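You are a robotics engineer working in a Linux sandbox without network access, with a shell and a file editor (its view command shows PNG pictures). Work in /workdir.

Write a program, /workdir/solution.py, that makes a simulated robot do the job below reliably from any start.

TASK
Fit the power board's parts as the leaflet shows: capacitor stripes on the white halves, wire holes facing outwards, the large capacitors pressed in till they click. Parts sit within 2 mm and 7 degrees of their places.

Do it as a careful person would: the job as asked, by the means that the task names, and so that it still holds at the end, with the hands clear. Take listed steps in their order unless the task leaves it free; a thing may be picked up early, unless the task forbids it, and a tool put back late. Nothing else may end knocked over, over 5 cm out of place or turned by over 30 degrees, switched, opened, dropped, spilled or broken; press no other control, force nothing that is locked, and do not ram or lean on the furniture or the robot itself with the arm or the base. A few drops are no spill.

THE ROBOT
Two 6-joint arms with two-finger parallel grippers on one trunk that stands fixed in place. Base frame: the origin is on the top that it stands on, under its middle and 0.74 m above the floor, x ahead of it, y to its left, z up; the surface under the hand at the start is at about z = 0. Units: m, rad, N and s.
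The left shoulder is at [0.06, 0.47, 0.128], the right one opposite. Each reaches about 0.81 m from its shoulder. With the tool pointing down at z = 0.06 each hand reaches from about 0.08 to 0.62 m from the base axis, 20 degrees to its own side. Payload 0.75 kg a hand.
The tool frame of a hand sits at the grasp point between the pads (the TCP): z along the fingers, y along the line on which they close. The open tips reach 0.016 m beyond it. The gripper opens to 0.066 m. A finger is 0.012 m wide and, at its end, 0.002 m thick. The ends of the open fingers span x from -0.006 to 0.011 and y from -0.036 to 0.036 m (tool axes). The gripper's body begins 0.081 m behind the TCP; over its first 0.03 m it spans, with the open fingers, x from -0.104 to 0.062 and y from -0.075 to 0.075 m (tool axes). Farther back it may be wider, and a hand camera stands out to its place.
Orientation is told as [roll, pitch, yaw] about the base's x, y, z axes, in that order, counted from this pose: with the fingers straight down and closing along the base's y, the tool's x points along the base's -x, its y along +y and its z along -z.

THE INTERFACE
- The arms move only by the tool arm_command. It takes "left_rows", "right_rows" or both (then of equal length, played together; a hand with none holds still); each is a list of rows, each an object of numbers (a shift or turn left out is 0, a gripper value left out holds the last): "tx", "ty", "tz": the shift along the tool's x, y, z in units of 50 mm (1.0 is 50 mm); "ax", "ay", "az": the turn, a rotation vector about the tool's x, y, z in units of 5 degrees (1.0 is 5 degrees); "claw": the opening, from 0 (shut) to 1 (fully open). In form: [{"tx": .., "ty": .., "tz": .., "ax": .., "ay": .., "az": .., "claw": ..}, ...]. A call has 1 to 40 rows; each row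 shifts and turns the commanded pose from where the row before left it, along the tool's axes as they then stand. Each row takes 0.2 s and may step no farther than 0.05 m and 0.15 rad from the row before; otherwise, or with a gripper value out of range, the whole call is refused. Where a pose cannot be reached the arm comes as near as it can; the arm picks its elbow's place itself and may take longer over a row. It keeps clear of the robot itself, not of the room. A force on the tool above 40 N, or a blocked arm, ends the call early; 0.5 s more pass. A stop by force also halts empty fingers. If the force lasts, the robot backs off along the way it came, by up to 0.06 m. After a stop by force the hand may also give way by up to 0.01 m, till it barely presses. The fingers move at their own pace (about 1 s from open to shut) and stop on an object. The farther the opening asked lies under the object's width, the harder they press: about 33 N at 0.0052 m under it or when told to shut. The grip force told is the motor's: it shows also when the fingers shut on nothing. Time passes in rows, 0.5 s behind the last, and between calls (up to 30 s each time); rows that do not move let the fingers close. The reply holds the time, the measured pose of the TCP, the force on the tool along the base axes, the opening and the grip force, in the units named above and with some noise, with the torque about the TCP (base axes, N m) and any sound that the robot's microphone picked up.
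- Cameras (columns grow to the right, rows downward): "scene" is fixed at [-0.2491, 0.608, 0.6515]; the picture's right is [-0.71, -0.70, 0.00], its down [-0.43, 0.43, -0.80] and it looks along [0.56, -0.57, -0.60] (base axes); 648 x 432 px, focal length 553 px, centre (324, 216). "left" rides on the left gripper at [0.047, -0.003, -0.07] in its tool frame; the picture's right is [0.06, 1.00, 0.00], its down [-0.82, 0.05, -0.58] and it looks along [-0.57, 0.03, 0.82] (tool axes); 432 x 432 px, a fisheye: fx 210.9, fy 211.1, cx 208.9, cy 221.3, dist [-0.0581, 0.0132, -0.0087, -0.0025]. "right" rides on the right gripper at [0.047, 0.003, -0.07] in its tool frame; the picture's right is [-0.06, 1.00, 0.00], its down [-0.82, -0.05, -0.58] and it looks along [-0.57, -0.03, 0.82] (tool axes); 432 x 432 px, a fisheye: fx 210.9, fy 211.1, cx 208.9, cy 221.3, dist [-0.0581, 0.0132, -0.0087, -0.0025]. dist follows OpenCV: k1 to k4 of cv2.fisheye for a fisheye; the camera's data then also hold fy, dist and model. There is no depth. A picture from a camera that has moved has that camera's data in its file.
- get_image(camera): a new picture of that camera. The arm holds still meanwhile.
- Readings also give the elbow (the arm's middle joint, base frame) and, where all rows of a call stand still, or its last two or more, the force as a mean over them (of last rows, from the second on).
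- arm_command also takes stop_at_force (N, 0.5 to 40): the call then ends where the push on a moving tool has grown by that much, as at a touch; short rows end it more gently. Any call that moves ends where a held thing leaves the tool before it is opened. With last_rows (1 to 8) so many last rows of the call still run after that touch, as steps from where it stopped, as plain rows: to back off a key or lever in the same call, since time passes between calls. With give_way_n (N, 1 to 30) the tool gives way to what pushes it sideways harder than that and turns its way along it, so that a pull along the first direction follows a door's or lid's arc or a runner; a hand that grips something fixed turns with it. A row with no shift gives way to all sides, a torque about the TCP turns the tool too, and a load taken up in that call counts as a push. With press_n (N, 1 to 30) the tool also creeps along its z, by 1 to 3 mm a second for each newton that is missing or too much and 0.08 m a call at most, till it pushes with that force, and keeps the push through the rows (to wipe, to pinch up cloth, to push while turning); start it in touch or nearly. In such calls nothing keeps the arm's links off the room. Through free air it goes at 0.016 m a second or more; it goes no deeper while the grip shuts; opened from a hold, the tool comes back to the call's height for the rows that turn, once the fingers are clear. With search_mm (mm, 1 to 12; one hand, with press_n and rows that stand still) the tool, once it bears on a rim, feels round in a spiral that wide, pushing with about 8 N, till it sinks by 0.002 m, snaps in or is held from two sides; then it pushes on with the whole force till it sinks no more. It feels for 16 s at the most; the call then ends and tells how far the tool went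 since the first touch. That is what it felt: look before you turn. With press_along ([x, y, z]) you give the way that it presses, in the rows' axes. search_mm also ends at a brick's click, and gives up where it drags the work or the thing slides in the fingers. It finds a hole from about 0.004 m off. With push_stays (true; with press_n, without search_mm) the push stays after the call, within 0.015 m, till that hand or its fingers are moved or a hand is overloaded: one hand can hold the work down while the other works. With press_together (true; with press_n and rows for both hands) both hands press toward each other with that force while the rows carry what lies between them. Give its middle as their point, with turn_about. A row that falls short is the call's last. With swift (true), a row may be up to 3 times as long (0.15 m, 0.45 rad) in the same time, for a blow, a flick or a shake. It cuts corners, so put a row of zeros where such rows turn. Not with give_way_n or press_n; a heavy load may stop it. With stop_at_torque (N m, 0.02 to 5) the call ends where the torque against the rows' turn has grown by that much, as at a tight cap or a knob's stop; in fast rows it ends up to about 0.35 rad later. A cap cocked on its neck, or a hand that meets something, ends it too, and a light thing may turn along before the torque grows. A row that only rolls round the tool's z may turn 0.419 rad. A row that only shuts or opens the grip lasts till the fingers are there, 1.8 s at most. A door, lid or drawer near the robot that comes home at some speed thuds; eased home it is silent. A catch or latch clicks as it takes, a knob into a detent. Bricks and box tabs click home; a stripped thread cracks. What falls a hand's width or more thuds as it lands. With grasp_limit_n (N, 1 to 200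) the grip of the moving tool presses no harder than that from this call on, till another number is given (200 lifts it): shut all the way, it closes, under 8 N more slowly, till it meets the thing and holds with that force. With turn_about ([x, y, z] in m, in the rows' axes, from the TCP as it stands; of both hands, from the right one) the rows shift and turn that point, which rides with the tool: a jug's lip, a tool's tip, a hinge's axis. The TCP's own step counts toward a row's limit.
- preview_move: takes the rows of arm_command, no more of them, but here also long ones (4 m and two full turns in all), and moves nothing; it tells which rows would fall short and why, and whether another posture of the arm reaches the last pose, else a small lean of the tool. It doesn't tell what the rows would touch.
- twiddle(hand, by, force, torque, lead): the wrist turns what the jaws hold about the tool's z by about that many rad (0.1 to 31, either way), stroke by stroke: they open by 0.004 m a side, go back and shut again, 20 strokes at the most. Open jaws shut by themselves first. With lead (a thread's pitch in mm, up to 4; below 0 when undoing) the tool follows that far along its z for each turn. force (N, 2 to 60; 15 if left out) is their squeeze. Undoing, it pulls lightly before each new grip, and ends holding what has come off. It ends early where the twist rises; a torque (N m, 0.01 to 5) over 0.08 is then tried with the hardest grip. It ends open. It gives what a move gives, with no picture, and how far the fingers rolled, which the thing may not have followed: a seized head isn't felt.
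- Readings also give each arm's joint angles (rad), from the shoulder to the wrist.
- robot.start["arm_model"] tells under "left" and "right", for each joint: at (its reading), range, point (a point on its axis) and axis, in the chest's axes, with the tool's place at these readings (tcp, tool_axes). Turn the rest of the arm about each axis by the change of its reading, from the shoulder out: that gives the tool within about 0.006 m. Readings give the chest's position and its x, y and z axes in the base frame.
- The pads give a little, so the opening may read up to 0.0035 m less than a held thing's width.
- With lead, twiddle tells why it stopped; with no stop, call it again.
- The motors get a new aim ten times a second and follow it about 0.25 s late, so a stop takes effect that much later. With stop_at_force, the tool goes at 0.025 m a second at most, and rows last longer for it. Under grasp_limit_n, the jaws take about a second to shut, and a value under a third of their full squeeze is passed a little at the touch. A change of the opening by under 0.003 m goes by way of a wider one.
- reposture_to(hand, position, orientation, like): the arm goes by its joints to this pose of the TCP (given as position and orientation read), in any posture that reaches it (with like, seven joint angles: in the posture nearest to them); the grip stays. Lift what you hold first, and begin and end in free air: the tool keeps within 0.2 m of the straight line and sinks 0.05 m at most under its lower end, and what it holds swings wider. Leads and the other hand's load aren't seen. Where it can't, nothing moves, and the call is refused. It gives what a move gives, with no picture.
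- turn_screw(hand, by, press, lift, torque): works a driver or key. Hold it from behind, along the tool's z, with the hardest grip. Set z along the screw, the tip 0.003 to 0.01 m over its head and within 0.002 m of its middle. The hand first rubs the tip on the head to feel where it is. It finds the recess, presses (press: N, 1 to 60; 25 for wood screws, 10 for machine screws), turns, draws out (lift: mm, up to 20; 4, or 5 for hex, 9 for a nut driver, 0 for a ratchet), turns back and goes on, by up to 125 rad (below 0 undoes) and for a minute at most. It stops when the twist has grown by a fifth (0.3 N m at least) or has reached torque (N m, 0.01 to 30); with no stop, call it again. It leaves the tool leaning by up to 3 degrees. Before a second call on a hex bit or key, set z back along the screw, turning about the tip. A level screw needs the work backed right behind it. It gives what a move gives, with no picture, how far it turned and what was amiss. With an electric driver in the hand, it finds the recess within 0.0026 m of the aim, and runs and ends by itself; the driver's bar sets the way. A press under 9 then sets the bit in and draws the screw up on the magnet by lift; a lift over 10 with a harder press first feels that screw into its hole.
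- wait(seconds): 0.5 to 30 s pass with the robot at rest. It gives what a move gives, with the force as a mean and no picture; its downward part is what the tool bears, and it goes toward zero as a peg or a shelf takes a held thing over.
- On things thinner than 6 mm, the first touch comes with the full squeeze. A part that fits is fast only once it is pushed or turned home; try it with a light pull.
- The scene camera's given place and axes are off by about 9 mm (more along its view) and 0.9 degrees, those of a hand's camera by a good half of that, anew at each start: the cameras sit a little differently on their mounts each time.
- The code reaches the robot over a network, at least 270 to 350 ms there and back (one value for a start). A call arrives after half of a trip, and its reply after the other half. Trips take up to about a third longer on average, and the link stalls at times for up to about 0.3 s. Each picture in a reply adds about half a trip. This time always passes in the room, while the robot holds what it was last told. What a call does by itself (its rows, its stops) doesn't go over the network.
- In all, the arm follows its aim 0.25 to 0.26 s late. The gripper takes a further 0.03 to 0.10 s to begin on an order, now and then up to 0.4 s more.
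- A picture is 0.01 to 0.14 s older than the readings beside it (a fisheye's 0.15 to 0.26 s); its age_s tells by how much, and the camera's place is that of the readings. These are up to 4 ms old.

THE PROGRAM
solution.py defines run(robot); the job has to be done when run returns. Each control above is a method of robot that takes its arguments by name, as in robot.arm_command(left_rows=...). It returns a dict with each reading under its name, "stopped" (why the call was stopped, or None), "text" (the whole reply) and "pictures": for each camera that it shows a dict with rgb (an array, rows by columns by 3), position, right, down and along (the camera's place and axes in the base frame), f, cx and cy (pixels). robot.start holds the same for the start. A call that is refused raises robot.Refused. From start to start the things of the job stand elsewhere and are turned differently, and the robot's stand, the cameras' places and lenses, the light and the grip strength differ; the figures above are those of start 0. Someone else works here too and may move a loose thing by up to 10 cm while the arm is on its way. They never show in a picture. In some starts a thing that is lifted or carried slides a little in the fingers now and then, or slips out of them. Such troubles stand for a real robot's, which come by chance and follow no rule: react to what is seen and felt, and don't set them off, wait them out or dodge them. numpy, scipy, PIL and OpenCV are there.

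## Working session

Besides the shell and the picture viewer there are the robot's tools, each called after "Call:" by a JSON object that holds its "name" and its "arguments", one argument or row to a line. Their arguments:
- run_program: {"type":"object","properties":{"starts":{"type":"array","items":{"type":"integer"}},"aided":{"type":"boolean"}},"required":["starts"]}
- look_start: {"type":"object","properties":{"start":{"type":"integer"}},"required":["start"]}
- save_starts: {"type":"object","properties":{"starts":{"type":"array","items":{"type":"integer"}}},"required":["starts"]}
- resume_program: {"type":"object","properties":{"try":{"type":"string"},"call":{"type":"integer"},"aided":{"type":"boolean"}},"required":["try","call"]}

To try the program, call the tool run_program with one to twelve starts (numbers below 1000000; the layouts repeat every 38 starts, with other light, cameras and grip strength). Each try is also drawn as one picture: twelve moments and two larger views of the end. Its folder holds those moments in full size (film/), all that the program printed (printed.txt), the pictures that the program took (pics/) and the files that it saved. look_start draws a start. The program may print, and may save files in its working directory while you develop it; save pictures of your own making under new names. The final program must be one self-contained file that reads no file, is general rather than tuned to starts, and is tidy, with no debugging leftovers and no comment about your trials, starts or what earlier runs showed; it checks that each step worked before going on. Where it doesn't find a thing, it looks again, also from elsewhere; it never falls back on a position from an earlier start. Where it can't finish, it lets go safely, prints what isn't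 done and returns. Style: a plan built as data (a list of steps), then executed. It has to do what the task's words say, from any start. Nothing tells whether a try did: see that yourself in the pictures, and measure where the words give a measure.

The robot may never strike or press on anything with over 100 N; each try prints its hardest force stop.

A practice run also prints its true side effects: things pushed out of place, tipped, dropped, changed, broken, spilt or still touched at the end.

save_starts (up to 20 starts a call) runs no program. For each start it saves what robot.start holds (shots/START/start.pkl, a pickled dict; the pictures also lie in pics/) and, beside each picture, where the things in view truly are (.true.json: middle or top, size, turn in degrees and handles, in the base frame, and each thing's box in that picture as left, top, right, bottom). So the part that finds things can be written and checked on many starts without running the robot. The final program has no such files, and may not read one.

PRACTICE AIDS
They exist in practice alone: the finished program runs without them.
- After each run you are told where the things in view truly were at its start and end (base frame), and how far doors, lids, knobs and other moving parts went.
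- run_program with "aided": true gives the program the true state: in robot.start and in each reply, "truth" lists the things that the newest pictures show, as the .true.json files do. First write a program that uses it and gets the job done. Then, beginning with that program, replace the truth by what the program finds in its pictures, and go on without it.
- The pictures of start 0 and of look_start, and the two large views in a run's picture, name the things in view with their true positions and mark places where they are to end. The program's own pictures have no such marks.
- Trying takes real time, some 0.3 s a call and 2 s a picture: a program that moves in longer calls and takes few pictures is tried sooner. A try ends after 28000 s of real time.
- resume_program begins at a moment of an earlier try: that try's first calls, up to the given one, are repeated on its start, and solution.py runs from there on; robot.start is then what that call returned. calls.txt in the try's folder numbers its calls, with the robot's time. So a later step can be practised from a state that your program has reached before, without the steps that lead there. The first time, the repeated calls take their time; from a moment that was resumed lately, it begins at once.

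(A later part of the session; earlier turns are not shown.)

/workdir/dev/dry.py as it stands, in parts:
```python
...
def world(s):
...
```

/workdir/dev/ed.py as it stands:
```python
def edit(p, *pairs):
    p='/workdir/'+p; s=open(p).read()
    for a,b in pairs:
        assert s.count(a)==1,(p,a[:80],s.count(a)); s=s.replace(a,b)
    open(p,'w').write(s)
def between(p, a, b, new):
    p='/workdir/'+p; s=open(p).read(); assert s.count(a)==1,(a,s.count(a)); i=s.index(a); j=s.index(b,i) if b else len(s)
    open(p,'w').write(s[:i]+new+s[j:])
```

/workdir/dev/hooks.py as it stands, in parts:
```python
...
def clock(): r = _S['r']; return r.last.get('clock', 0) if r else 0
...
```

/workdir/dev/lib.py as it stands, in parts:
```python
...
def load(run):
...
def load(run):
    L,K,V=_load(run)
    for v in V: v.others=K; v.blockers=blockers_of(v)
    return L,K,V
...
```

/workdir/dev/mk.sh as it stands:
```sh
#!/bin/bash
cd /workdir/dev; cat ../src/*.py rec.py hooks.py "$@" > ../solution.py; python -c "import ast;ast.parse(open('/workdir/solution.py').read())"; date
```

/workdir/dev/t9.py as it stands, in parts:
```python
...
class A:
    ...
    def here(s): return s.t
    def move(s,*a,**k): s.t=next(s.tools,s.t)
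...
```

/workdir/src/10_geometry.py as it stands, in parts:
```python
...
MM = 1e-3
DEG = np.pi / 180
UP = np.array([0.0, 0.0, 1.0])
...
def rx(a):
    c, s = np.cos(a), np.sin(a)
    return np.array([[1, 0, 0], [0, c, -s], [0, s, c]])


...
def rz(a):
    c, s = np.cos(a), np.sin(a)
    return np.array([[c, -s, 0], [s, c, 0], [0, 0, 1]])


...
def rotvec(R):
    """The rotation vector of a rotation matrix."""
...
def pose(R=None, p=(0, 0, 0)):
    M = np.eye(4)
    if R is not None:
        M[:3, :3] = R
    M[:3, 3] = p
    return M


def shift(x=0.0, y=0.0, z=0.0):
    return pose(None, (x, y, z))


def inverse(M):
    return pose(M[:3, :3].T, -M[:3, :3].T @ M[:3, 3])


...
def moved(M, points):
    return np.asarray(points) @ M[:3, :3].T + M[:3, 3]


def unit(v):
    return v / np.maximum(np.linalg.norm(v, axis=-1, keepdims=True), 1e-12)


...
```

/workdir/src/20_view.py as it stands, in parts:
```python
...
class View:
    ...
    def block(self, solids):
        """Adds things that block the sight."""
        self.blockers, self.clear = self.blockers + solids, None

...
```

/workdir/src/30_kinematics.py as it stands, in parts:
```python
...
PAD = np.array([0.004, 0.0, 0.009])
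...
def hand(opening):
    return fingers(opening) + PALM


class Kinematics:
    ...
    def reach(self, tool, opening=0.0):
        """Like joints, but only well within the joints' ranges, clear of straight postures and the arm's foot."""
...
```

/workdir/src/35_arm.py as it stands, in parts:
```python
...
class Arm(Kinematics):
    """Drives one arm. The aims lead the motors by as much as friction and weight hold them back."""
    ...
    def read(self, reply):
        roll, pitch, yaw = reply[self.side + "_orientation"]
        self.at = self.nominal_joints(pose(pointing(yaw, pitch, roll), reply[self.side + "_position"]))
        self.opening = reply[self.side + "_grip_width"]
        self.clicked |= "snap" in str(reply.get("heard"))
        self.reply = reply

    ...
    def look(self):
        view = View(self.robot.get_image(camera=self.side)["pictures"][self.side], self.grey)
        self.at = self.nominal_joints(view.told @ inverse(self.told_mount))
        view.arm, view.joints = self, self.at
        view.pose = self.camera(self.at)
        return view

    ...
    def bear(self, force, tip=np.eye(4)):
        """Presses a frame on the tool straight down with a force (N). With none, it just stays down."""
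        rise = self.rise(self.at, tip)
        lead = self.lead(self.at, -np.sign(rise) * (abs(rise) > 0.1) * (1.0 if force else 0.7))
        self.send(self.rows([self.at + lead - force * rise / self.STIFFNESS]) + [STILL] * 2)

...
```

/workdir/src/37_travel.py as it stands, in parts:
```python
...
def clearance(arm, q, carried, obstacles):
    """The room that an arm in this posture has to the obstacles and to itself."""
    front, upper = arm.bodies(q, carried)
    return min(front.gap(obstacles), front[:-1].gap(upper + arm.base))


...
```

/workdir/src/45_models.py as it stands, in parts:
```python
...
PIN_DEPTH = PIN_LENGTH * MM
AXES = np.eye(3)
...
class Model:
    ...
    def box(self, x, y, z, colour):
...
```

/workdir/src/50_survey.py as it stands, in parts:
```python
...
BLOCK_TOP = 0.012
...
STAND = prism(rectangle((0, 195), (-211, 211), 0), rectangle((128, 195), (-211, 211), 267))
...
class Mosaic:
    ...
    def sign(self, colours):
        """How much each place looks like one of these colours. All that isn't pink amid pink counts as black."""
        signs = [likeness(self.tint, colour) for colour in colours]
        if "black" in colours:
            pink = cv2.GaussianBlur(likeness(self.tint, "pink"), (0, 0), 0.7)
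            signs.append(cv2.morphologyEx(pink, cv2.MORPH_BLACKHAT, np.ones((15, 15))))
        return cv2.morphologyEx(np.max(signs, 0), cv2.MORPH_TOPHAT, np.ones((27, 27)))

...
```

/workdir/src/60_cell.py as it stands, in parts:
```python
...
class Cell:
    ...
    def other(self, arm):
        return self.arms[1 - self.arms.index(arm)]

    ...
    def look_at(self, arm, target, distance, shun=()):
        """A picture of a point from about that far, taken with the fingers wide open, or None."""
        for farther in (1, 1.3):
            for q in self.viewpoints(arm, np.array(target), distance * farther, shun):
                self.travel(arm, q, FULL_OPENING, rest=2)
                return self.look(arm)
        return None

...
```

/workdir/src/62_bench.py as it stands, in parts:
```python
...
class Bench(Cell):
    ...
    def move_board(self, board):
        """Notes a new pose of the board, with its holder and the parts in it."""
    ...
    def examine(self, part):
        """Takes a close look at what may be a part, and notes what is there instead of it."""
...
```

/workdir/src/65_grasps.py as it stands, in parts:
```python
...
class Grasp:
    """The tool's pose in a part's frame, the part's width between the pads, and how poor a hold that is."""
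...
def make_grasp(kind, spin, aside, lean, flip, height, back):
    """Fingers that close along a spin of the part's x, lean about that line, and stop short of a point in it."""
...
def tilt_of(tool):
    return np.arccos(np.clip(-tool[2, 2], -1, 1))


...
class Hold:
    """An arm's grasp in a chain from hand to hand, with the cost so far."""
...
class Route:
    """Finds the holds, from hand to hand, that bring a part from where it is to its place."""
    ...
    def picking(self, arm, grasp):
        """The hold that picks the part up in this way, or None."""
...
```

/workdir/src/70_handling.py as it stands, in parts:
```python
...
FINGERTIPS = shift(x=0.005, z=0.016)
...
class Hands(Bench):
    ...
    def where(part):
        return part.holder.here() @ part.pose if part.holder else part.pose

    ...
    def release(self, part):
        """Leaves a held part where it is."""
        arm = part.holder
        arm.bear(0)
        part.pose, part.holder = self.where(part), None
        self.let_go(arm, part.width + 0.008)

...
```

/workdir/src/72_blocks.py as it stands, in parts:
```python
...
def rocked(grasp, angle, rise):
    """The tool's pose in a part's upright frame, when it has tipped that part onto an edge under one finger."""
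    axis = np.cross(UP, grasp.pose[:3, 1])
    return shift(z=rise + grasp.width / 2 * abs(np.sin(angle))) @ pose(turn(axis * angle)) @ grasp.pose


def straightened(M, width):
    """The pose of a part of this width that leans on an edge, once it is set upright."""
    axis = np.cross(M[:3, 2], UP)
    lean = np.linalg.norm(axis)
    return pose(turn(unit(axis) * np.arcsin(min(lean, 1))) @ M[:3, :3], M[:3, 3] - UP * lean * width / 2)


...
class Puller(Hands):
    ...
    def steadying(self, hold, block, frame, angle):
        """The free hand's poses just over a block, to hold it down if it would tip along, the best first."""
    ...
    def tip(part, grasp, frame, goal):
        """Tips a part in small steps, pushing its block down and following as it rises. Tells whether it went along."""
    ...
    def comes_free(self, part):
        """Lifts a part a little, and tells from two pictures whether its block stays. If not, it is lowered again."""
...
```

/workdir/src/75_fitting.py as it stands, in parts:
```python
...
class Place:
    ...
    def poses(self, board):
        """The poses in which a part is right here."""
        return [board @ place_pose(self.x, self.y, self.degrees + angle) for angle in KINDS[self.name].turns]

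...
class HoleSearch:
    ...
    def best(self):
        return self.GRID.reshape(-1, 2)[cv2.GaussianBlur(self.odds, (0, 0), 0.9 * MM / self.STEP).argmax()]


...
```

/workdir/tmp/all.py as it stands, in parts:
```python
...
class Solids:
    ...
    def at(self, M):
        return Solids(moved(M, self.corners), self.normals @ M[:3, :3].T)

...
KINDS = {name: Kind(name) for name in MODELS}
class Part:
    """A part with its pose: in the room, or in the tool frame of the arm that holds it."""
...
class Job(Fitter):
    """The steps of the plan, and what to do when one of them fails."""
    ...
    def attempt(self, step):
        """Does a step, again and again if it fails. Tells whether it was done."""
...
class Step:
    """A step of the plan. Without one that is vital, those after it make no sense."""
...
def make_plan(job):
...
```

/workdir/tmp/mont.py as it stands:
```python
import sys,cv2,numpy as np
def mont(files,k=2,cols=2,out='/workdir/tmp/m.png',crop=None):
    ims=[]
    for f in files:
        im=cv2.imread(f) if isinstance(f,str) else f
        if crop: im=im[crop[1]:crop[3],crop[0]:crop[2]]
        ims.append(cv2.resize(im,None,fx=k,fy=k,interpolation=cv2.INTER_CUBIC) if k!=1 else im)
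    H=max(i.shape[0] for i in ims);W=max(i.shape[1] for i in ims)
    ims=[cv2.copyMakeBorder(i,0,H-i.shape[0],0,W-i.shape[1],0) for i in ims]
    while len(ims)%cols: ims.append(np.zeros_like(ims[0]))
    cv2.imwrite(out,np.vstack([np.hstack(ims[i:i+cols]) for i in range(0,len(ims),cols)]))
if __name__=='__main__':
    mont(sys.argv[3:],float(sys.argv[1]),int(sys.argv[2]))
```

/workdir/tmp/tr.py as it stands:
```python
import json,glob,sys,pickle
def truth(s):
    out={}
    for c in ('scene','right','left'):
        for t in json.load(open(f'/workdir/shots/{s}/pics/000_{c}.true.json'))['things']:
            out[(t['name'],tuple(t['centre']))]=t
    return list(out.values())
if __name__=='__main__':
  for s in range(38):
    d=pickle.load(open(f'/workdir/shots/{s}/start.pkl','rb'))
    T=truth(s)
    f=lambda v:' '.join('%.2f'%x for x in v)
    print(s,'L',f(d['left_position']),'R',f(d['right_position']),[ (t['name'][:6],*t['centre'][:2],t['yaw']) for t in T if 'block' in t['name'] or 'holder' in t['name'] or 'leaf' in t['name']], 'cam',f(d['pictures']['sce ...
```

```bash
cd /workdir/dev; sed -n 291,400p ../runs/030_start42/trace.txt | grep -v -E "board q|surveyed|route|STOPPED left|support .* cpu" | cut -c1-170 | head -50; grep -h -E "heat sink|rocking|tip |free |support" ../runs/031_start111/trace.txt | tail -12 | cut -c1-200;  grep -h -E "examined heat|rocking|tip |free " ../runs/025_start4/trace.txt | tail -30 | cut -c1-200; python - <<'E'
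from lib import *
for s in (4,23): print([ (t['name'],t['centre'],t['yaw']) for t in truth(s) if 'block' in t['name'] or 'holder' in t['name'] or 'sink' in t['name'] or (t['name'] in KINDS and t['centre'][1]<-0.1)])
L=pickle.load(open('/workdir/runs/030_start42/log.pkl','rb'))
for c in [p for w,c,p in L['extra']['kept'] if w=='scene'][0]['fixtures']: print((c[:4,:2]/MM).round().tolist(),c[:,2].max())
E
cat rec.py | head -50
```

```text
1894  bear 11.0 [-103.5  107.2  -38.1] [273.2 -11.3  36.9] F-5
1901  tip 0 True at 1 z8.2 w -0.8 -0.3 -0.6 -0.6 -0.6 -0.6 -0.6 F -5 4 8 -4 3 -4 -4 M0.47
1908  free False 0.39/0.66 block [None, None] opening 12.4 12.4
1914  TROUBLE the right arm fell short of its aim ['release', 'let_go', 'move', 'follow']
2009  examined heat sink 0.24 -> heat sink [ 270. -262.   30.] t0 foot 5.4 0.40 None
2009  rocking r(0,0,h10) way 0 [22, 0] cpu 0.2
2017  spot 0.56 [-0.  0. -0.] [ 0.5 -0.2 -0.2]
2023  closed r(0,0,h10) width 35.1/34.8
2025  bear 22.0 [ -0.9 179.8  -0.7] [313.4 -39.4   6.1] F23
2027  tip 22 False at 14 z4.3 w 0.0 1.1 4.3 F 23 23 31 M1.83
2029  STOPPED right stopped in row 3 (right hand): the force on the tool passed its limit at 40 N (the readings are from after the stop); the commanded pose is now the me
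2030  STOPPED right stopped in row 3 (right hand): the force on the tool passed its limit at 40 N (the readings are from after the stop); the commanded pose is now the me
2031  tip 22 True at 12 z3.9 w 3.8 3.5 3.8 F 1 4 15 M1.18
2038  free False 0.25/0.64 block [None, None] opening 38.9 38.6
2040  bear 22.0 [-10.3 176.4 -17.8] [310.2 -42.9  10.1] F28
2042  tip 0 True at 0 z-1.1 w 3.8 0.8 0.0 F 28 20 18 M1.49
2046  free True 0.41/0.40 block [None, None] opening 35.1 34.8
2053  STOPPED right stopped in row 17 (right hand): the held thing left the tool; the commanded pose is now the measured one
2054  STOPPED right stopped in row 17 (right hand): the held thing left the tool; the commanded pose is now the measured one
2055  TROUBLE the right arm was stopped: stopped in row 17 (right hand): the held thing left the tool; the commanded pose is now the measured one ['travel', 'go', 'follow
2061   SEARCH heat sink [ 0.142 -0.024  0.024]
2123  examined large capacitor 0.47 -> large capacitor [471. 384.  12.] t90 foot -0.3 0.61 None
2134  examined large capacitor 0.24 -> None None
2147  examined heat sink 0.06 -> None None
2159  examined heat sink 0.06 -> None None
2172  examined buzzer 0.10 -> None None
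2172  SEARCH heat sink [ 0.274 -0.28   0.013]
2216  examined heat sink 0.11 -> None None
2317  examined heat sink 0.17 -> None None
2329  examined heat sink 0.15 -> None None
2342  examined large capacitor 0.49 -> large capacitor [471. 384.  12.] t90 foot -0.6 0.59 None
2342  TROUBLE no heat sink was found ['fit', 'advance', 'locate']
2451  examined heat sink 0.29 -> None None
2464  examined heat sink 0.20 -> None None
2481  examined heat sink 0.19 -> None None
2494  examined large capacitor 0.40 -> large capacitor [471. 384.  12.] t90 foot -0.2 0.62 None
2494  TROUBLE no heat sink was found ['fit', 'advance', 'locate']
2604  examined heat sink 0.19 -> None None
2615  examined heat sink 0.18 -> None None
2626  examined heat sink 0.16 -> large capacitor [156.  30.  12.] t91 foot -0.2 0.22 None
2642  examined large capacitor 0.48 -> large capacitor [471. 384.  12.] t90 foot -0.3 0.64 None
2642  TROUBLE no heat sink was found ['fit', 'advance', 'locate']
2755  examined heat sink 0.22 -> None None
2770  examined heat sink 0.15 -> large capacitor [151.  28.  14.] t90 foot 1.1 0.22 None
2786  examined large capacitor 0.51 -> large capacitor [471. 384.  12.] t91 foot -0.1 0.64 None
2786  TROUBLE no heat sink was found ['fit', 'advance', 'locate']
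2894  examined heat sink 0.26 -> None None
2907  TROUBLE the left arm fell short of its aim ['look_at', 'travel', 'go', 'follow']
2911  == fit the large capacitor at (-16, 40) mm of the board cpu 744
2920  examined large capacitor 0.41 -> large capacitor [471. 384.  12.] t90 foot -0.3 0.63 None
1568  support 26 steady [ 182. -155.   12.] t15 cpu 1.0
1686  examined heat sink 0.29 -> heat sink [ 393. -191.   30.] t0 foot 4.7 0.49 None
1686  support 26 steady [ 181. -155.   12.] t15 cpu 1.4
1686  rocking r(30,90,h10) way 59 [-22, 46] cpu 1.6
1700  support 27 steady [ 181. -155.   12.] t15 cpu 1.3
1806  examined heat sink 0.19 -> heat sink [ 393. -192.   30.] t1 foot 4.6 0.46 None
1806  rocking r(0,0,h10) way 149 [46, -30] cpu 0.3
1823  support 82 cpu 0.0
1832  tip 46 True at 43 z12.7 w 0.0 0.0 0.0 0.0 0.0 0.0 0.0 F 27 13 14 24 21 21 23 M0.51
1836  free True 0.93/0.41/0.13 block [None, None] opening 34.1 34.1
1903  seat heat sink 2 0.48 [-0.5  0.2  0. ] [-0.2  0.2 -0.4] 
2166  seat heat sink 4 0.41 [-0.  -0.2 -0.4] [ 0.3  0.1 -0.6] 
1374  rocking r(0,90,h18) way 87 [46, -22] cpu 0.2
1397  tip 46 None at 22 z5.6 w 0.0 0.6 0.8 0.8 0.3 0.0 F 14 15 29 27 1 15 M1.42
1412  examined heat sink 0.47 -> heat sink [ 246. -256.   31.] t0 foot 6.4 0.46 true [ 243. -256.   28.] t0
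1412  rocking r(0,90,h18) way -95 [-46, 22] cpu 0.2
1441  tip -46 None at -23 z2.2 w 0.5 0.5 1.0 0.2 0.2 F 6 16 22 14 8 M0.67
1458  examined heat sink 0.46 -> heat sink [ 241. -252.   31.] t0 foot 6.4 0.45 true [ 238. -252.   28.] t0
1458  rocking r(30,0,h18) way 175 [-46, 46] cpu 0.3
1479  tip -46 False at -12 z-1.4 w 0.3 1.1 4.2 F 30 22 26 M1.65
1481  tip 46 None at -9 z-2.4 w 2.1 2.1 F 0 10 M0.80
1498  examined heat sink 0.45 -> heat sink [ 236. -257.   31.] t0 foot 6.1 0.50 true [ 233. -257.   28.] t0
1498  rocking r(0,90,h18) way 85 [46, -22] cpu 0.2
1520  tip 46 None at 16 z0.2 w 0.5 0.8 1.0 0.5 0.5 F 15 19 31 10 4 M1.06
1536  examined heat sink 0.50 -> heat sink [ 233. -254.   31.] t0 foot 6.3 0.47 true [ 230. -254.   28.] t0
1536  rocking r(0,0,h18) way 173 [-46, 46] cpu 0.3
1557  tip -46 False at -14 z-2.9 w 0.2 1.5 4.9 F 23 11 18 M1.83
1566  tip 46 None at 20 z4.2 w 4.1 1.0 0.2 0.5 1.3 1.3 1.0 F 33 5 3 6 17 5 8 M1.80
1584  examined heat sink 0.47 -> heat sink [ 226. -271.   22.] t105 foot 5.2 0.23 true [ 216. -260.   28.] t0
1608  examined heat sink 0.25 -> heat sink [212. -44.  16.] t86 foot -2.5 0.25 true [ 188. -260.   28.] t0
1771  rocking l(15,30,h20) way 7 [-46, 46] cpu 0.4
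1795  tip -46 False at -28 z-1.8 w -0.3 0.3 1.0 2.6 4.7 F 27 12 11 8 8 M1.28
1808  tip 46 True at 45 z-0.4 w 2.6 0.0 0.3 0.8 0.8 0.8 0.8 1.3 0.8 0.8 0.5 F 30 15 20 20 22 19 16 9 6 6 8 M0.63
1813  free True 0.69 block [(6, 0), (6, 0)] opening 23.9 23.7
2047  examined heat sink 0.25 -> None None
2058  examined heat sink 0.23 -> heat sink [ 191. -259.   25.] t0 foot 0.2 0.39 true [ 188. -260.   28.] t0
2155  examined heat sink 0.28 -> heat sink [154.  -5.  23.] t56 foot 5.9 0.41 true [136.  -2.  48.] t53
2181  examined heat sink 0.41 -> heat sink [141.   2.  23.] t68 foot 6.7 0.31 true [136.  -2.  48.] t53
2210  examined heat sink 0.31 -> heat sink [126.  -6.  15.] t84 foot -0.3 0.30 true [153. -25.  39.] t90
2232  examined heat sink 0.30 -> large capacitor [170.  -2.  12.] t89 foot -0.3 0.48 true [315.  -6.  40.] t0
2243  examined heat sink 0.20 -> None None
2331  examined heat sink 0.34 -> large capacitor [199. -47.  34.] t91 foot 21.5 0.42 true [315. -48.  40.] t1
[('small capacitor', [0.139, -0.144, 0.008], 64.0), ('power relay', [0.43, -0.136, 0.016], 53.0), ('heat sink', [0.274, -0.236, 0.028], 6.0)]
[('power relay', [0.451, -0.203, 0.016], 98.0), ('heat sink', [0.159, -0.215, 0.016], 92.0), ('power board holder', [0.275, -0.02, 0.014], -90.0), ('narrow parts block', [0.287, -0.192, 0.006], -88.0), ('wide parts block', [0.332, 0.258, 0.006], -90.0)]
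[[208.0, 98.0], [207.0, -142.0], [350.0, -143.0], [352.0, 97.0]] 0.0225
[[208.0, 98.0], [208.0, 76.0], [352.0, 75.0], [352.0, 97.0]] 0.027999999999999997
[[207.0, -120.0], [207.0, -142.0], [350.0, -143.0], [351.0, -121.0]] 0.027999999999999997
[[246.0, -262.0], [464.0, -241.0], [458.0, -177.0], [240.0, -198.0]] 0.012
[[214.0, 154.0], [461.0, 154.0], [461.0, 361.0], [214.0, 361.0]] 0.012
[[509.0, -76.0], [704.0, -79.0], [711.0, 343.0], [516.0, 346.0]] 0.267
[[496.0, -756.0], [691.0, -753.0], [684.0, -331.0], [489.0, -334.0]] 0.267
[[436.0, -434.0], [436.0, -292.0], [209.0, -292.0], [209.0, -434.0]] 0.012
[[424.0, -422.0], [424.0, -304.0], [221.0, -304.0], [221.0, -422.0]] 0.042
[[300.0, 548.0], [900.0, 548.0], [900.0, 900.0], [300.0, 900.0]] 0.125
[[560.0, 580.0], [900.0, 580.0], [900.0, 900.0], [560.0, 900.0]] 0.35000000000000003
[[200.0, -900.0], [900.0, -900.0], [900.0, -470.0], [200.0, -470.0]] 0.08

import pickle as _pickle
class Recorder:
    def __init__(s, robot): s._r = robot; s.start = robot.start; s.Refused = robot.Refused; s.log = []; s.last = robot.start; s.tag = None; s.extra = {}
    def __getattr__(s, name):
        def call(**k):
            rep = getattr(s._r, name)(**k); s.last = {**s.last, **rep}; kept = dict(rep)
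            if name == 'get_image':
                kept['pictures'] = {c: {**p, 'rgb': None} for c, p in rep['pictures'].items()}
            s.log.append(dict(kind='pic' if name == 'get_image' else name, args=k, rep=kept, cam=k.get('camera'), tag=s.tag)); return rep
        return call
    def dump(s): _pickle.dump(dict(start=s.start, log=s.log, extra=s.extra), open('log.pkl', 'wb'))
np.set_printoptions(legacy="1.25",precision=3, suppress=True, linewidth=200)
```

```bash
cd /workdir/dev; grep -n "^PAD\b" ../src/*.py; cat > j5.py <<'E'

STEADY = 1.0
_rise = Arm.rise
def _rise2(self, q, tip=np.eye(4)):
    u = getattr(self, 'u', None)
    if u is None: return _rise(self, q, tip)
    p = np.array([(self.tool(q + d) @ tip)[:3, 3] @ -u for d in np.eye(7, 6) * 1e-5]); return (p[:6] - p[6]) / 1e-5
Arm.rise = _rise2
def shove_to(arm, M, F):
    arm.u = unit(np.array(F, float) + 1e-9)
    try: arm.move([M], free=False, push=float(np.linalg.norm(F)), rest=0)
    finally: arm.u = None
def truths(job, arm):
    job.look(arm); ts = _S['r'].log[-1]['rep'].get('truth', [])
    if not any('narrow' in t['name'] for t in ts): ts = ts + job.robot.get_image(camera='scene').get('truth', [])
    return {t['name'][:4]: t for t in ts if t['name'] in ('heat sink', 'narrow parts block')}
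def show(job, arm, tag):
    ts = truths(job, arm); T(tag, *['%s %s y%.0f t%s' % (k, (np.array(t['centre']) / MM).round(), t['yaw'], t['tilt']) for k, t in ts.items()]); return ts
def note(arm, part, base, tag):
    e = arm.here() @ inverse(base); r = arm.reply
    T(' ', tag, 'rot', (rotvec(e[:3, :3]) / DEG).round(), 'd', ((arm.here() - base)[:3, 3] / MM).round(1), 'w%.1f' % ((arm.opening - part.width) / MM), 'F', np.round(r[arm.side + '_contact_force']), 'M%.2f' % np.linalg.norm(r[arm.side + '_wrist_torque']))
def trial(job, part, block, name, grip, lean, heights, back, towards, goal, Fh, Fd, steady, mode='tip'):
    T('#### VARIANT', name); arm = job.arms[[a.side for a in job.arms].index('right')]; route = Route(job, part); best = None
    standing = part.pose[2, 2] > 0.8
    for flip, le, h in itertools.product((1, -1), lean, heights):
        hold = route.picking(arm, make_grasp(part.kind, *grip, le, flip, h * MM, back * MM))
        if not hold: continue
        tool = route.rest @ hold.grasp.pose; fr = route.rest if standing else shift(*moved(tool, PAD)[:2], BLOCK_TOP)
        g = Grasp(inverse(fr) @ tool, hold.grasp.width); sg = np.sign(tool[:3, 1] @ towards)
        for a in (goal, goal - 8, goal - 16):
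            qs = [arm.reach(fr @ rocked(g, sg * a * DEG * s, 0.003)) for s in (0, .5, 1)]
            if all(q is not None for q in qs) and abs(np.diff(qs, axis=0)).max() < 1 and min(clearance(arm, q, hand(g.width), route.fixed[1:]) for q in qs[1:]) > (0.001 if standing else -0.004):
                c = hold.cost + (goal - a) / 8
                if not best or c < best[0]: best = c, hold, g, sg * a * DEG
                break
    if not best: T('no hold'); return False
    _, hold, g, angle = best; job.seize(hold, part, route.spin); base = arm.here()
    frame = straightened(base @ inverse(g.pose), g.width); way = unit(base[:3, 1] * [1, 1, 0]) * np.sign(angle)
    tools = job.steadying(Hold(0, arm, g), block, frame, angle) if steady else []
    if steady == 'near': tools.sort(key=lambda M: np.linalg.norm(M[:3, 3] - frame[:3, 3]))
    free = False; out = unit(-job.where(part)[:3, 2] * [1, 1, 0] + 1e-9)
    try:
        with job.pressing(job.other(arm), tools):
            try:
                if mode == 'tip':
                    n = int(abs(angle) / (5 * DEG)) + 1
                    for i, a in enumerate(np.linspace(0, angle, n + 1)):
                        now = inverse(frame) @ arm.here() @ inverse(g.pose); le = g.pose[:3, 1] @ now[:3, 2]
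                        rise = np.clip(now[2, 3] - g.width / 2 * abs(le), 0, PIN_DEPTH)
                        gone = arm.opening < part.width + 0.001 and abs(a) > 22 * DEG
                        k = min(1, (i + 1) / 2) * (0.4 if gone else 1)
                        shove_to(arm, frame @ rocked(g, a, rise), k * Fh * way - Fd * UP); note(arm, part, base, '%.0f' % (a / DEG))
                        if arm.opening > part.width + 0.005: break
                elif mode == 'pull':
                    for i, a in enumerate([0, 12, -10, 16, -10, 20, -10, 20, 0]):
                        shove_to(arm, frame @ rocked(g, np.sign(angle) * a * DEG, 0), min(1, (i + 1) / 2) * Fh * out - Fd * UP); note(arm, part, base, '%.0f' % a)
                        if (arm.here() - base)[:3, 3] @ out > 0.02: break
                elif mode == 'twist':
                    c = shift(*moved(job.where(part), (0, 0, 0.033)))
                    for a in (10, 20, 30, 40, 50, 25, 0, -15, -30, -45):
                        shove_to(arm, c @ pose(rz(a * DEG)) @ inverse(c) @ base, -Fd * UP); note(arm, part, base, '%.0f' % a)
                        if arm.opening > part.width + 0.005: break
            except Trouble as e: T('trouble', str(e)[:90])
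            show(job, arm, 'stroke')
            with suppress(Trouble):
                arm.bear(0)
                if tools:
                    shove_to(arm, shift(z=0.008) @ arm.here(), 10 * UP); note(arm, part, base, 'up'); show(job, arm, 'pulled'); arm.bear(0)
        free = job.comes_free(part)
        if not free:
            job.tip(part, g, frame, 0.0)
    finally:
        T('RESULT', name, free)
        if not free: job.release(part)
    return free
X, Y = AXES[0], AXES[1]
STANDING = [('A', (0, 0.0), (0, 15, -15), (24,), 0, X, 38, 22, 2, 'far'), ('B', (0, 0.0), (0, 15, -15), (17,), 0, X, 38, 22, 15, None),
            ('C', (0, 0.0), (0, 15, -15), (20,), 0, -X, 38, 22, 0, 'far'), ('D', (90, 0.0135), (0, 15, -15), (22,), 0, -Y, 46, 20, 6, 'far')]
LYING = [('E', (0, 0.0), (90, -90), (18, 14), -4, Y, 46, 8, -8, 'near'), ('F', (0, 0.0), (90, -90), (18, 14), -2, -Y, 30, 8, -8, 'near'),
         ('G', (0, 0.0), (90, -90), (18, 14), -4, Y, 22, 24, -3, 'near', 'pull'), ('H', (0, 0.0), (90, -90), (18, 14), -4, Y, 22, 0, -6, 'far', 'twist')]
def main(r):
    job = Job(r); job.attempt(make_plan(job)[0])
    sink = [t for t in r.start['truth'] if t['name'] == 'heat sink']; lying = bool(sink) and sink[0]['tilt'] > 45
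    job.foreign = STAND.at(shift(0.512, 0.135)) + STAND.at(shift(0.492, -0.545)) + box((209, 436), (-434, -292), (0, 12)) + box((221, 424), (-422, -304), (0, 42))
    job.blocks_in_doubt = False; job.move_board(job.board); right = job.arms[[a.side for a in job.arms].index('right')]
    for pl in job.places[:11]: o = Part(KINDS[pl.name], pl.poses(job.board)[0]); o.fitted = True; job.parts.append(o)
    point = np.array([0.159, -0.215, 0.016] if lying else [0.274, -0.236, 0.028]); variants = LYING if lying else STANDING
    k = int(round(sum(r.start['right_position']) * 1e4)) % 4
    for v in (variants * 2)[k:k + 3]:
        try:
            job.look_at(right, point, 0.2); ts = show(job, right, 'before'); t = ts['narr']; point = np.array(ts['heat']['centre'])
            job.blocks = box((-31, 31), (-116, 116), (0, 12)).at(pose(rz(t['yaw'] * DEG), (*t['centre'][:2], 0))); job.move_board(job.board)
            job.parts = [p for p in job.parts if p.fitted] + [Part(KINDS['heat sink'], shift(*point - KINDS['heat sink'].middle))]
            part = job.examine(job.parts[-1])
            if part and not lying and part.pose[2, 2] < 0: part.pose = part.pose @ shift(z=part.kind.size[2]) @ pose(rx(np.pi))
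            if part and trial(job, part, job.blocks, *v): break
        except (Trouble, r.Refused) as e: T('TROUBLE', str(e)[:100]); job.attempt(Step('recover', job.recover))
        except Exception: T('CRASH', traceback.format_exc()); break
        if clock() > 300: break
E
cat > dry7.py <<'E'
from dry import *
def T(*a): print(*a)
src=open('j5.py').read(); exec(src)
class Stop(Exception): pass
for s,R,c,bl,vs in ((4,rz(6*DEG),(0.276,-0.236,0.0308),(0.346,-0.220,-84.5),STANDING),(23,rz(92*DEG)@rx(np.pi/2),(0.162,-0.215,0.0157),(0.287,-0.192,-88),LYING)):
  for v in vs:
    job=world(23); k=KINDS['heat sink']; p=Part(k,pose(R,np.array(c)-R@k.middle)); job.parts=[p]
    job.foreign = STAND.at(shift(0.512, 0.135)) + STAND.at(shift(0.492, -0.545)) + box((209, 436), (-434, -292), (0, 12)) + box((221, 424), (-422, -304), (0, 42))
    job.blocks=box((-31, 31), (-116, 116), (0, 12)).at(pose(rz(bl[2] * DEG), (*bl[:2], 0))); job.move_board(job.board)
    for pl in job.places[:11]: o = Part(KINDS[pl.name], pl.poses(job.board)[0]); o.fitted = True; job.parts.append(o)
    def seize(hold,part,spin):
        a=hold.arm; tool=part.pose@hold.grasp.pose; a.at=a.reach(tool); a.opening=hold.grasp.width; part.holder=a; part.pose=inverse(tool)@part.pose; print('tilt',tilt_of(tool)/DEG, 'pad',moved(tool,PAD))
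    def pressing(arm,tools): print(len(tools),[(((M@FINGERTIPS)[:3,3]/MM).round(),round(tilt_of(M)/DEG)) for M in tools[:2]]); raise Stop
    job.seize,job.pressing,job.release=seize,pressing,lambda p:0
    try: trial(job,p,job.blocks,*v)
    except Stop: pass
E
timeout 300 python dry7.py 2>&1 | grep -v RESULT
```

```text
../src/30_kinematics.py:22:PAD = np.array([0.004, 0.0, 0.009])
#### VARIANT A
tilt 0.0 pad [ 0.276 -0.236  0.036]
0 []
#### VARIANT B
tilt 0.0 pad [ 0.276 -0.236  0.029]
0 []
#### VARIANT C
tilt 0.0 pad [ 0.276 -0.236  0.032]
1 [(array([ 448., -194.,   21.]), 56)]
#### VARIANT D
tilt 14.999999999999995 pad [ 0.263 -0.237  0.034]
3 [(array([ 445., -191.,   21.]), 56), (array([ 425., -193.,   21.]), 56)]
#### VARIANT E
tilt 0.0 pad [ 0.157 -0.215  0.012]
0 []
#### VARIANT F
tilt 0.0 pad [ 0.157 -0.215  0.014]
2 [(array([ 367., -170.,   21.]), 50), (array([ 387., -169.,   21.]), 45)]
#### VARIANT G
tilt 0.0 pad [ 0.157 -0.215  0.012]
0 []
#### VARIANT H
tilt 0.0 pad [ 0.157 -0.215  0.012]
0 []
```

```bash
cd /workdir/dev; python - <<'E'
from ed import edit
edit('dev/j5.py',
("""    tools = job.steadying(Hold(0, arm, g), block, frame, angle) if steady else []
    if steady == 'near': tools.sort(key=lambda M: np.linalg.norm(M[:3, 3] - frame[:3, 3]))
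""","""    c = block.corners[0, :4]; e1, e2 = sorted((c[1] - c[0], c[3] - c[0]), key=np.linalg.norm)
    pts = [c.mean(0) + unit(e1) * a + unit(e2) * b + UP * BLOCK_TOP for a in (-0.019, 0, 0.019) for b in np.linspace(-0.1, 0.1, 9)]
    global rim
    rim = lambda b, s: pts
    tools = job.steadying(Hold(0, arm, g), block, frame, angle) if steady else []
    def cost(M): p = (M @ FINGERTIPS)[:3, 3] - frame[:3, 3]; return 3 * (p @ way) * (mode == 'tip') + np.linalg.norm(p) * (0.5 if steady == 'near' else -0.1)
    tools.sort(key=cost)
    if not tools and Fd < 10 and standing: Fd = 12
"""),
("('A', (0, 0.0), (0, 15, -15), (24,), 0, X, 38, 22, 2, 'far')","('A', (0, 0.0), (0, 15, -15), (26,), 0, X, 38, 26, 11, None)"),
("if not tools and Fd < 10 and standing","if not tools and Fd < 10 and standing"))
E
timeout 300 python dry7.py 2>&1 | grep -v RESULT; bash mk.sh j5.py
```

```text
#### VARIANT A
tilt 0.0 pad [ 0.276 -0.236  0.038]
0 []
#### VARIANT B
tilt 0.0 pad [ 0.276 -0.236  0.029]
0 []
#### VARIANT C
tilt 0.0 pad [ 0.276 -0.236  0.032]
1 [(array([ 448., -194.,   21.]), 56)]
#### VARIANT D
tilt 14.999999999999995 pad [ 0.263 -0.237  0.034]
3 [(array([ 445., -191.,   21.]), 56), (array([ 425., -193.,   21.]), 56)]
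#### VARIANT E
tilt 0.0 pad [ 0.157 -0.215  0.012]
0 []
#### VARIANT F
tilt 0.0 pad [ 0.157 -0.215  0.014]
2 [(array([ 367., -170.,   21.]), 50), (array([ 387., -169.,   21.]), 45)]
#### VARIANT G
tilt 0.0 pad [ 0.157 -0.215  0.012]
0 []
#### VARIANT H
tilt 0.0 pad [ 0.157 -0.215  0.012]
0 []
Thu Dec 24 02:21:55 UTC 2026
```

```bash
cd /workdir/dev; python - <<'E'
from ed import edit
edit('dev/j5.py',
("('E', (0, 0.0), (90, -90), (18, 14), -4, Y, 46, 8, -8, 'near')","('E', (0, 0.0), (90, -90), (32,), 4.6, Y, 46, 4, 22, None)"),
("-4, Y, 22, 24, -3, 'near', 'pull')","-4, -Y, 20, 24, -3, 'near', 'pull')"),
("-4, Y, 22, 0, -6, 'far', 'twist')","-4, -Y, 20, 0, -4, 'far', 'twist')"),
("[0, 12, -10, 16, -10, 20, -10, 20, 0]","[0, 10, -8, 14, -8, 14, -8, 14, 0]"))
E
timeout 300 python dry7.py 2>&1 | grep -v RESULT | tail -12; bash mk.sh j5.py
```

```text
#### VARIANT E
tilt 0.0 pad [ 0.175 -0.215  0.02 ]
0 []
#### VARIANT F
tilt 0.0 pad [ 0.157 -0.215  0.014]
2 [(array([ 367., -170.,   21.]), 50), (array([ 387., -169.,   21.]), 45)]
#### VARIANT G
tilt 0.0 pad [ 0.157 -0.215  0.012]
2 [(array([ 367., -170.,   21.]), 50), (array([ 387., -169.,   21.]), 45)]
#### VARIANT H
tilt 0.0 pad [ 0.157 -0.215  0.012]
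2 [(array([ 387., -169.,   21.]), 45), (array([ 367., -170.,   21.]), 50)]
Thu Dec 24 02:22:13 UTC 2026
```

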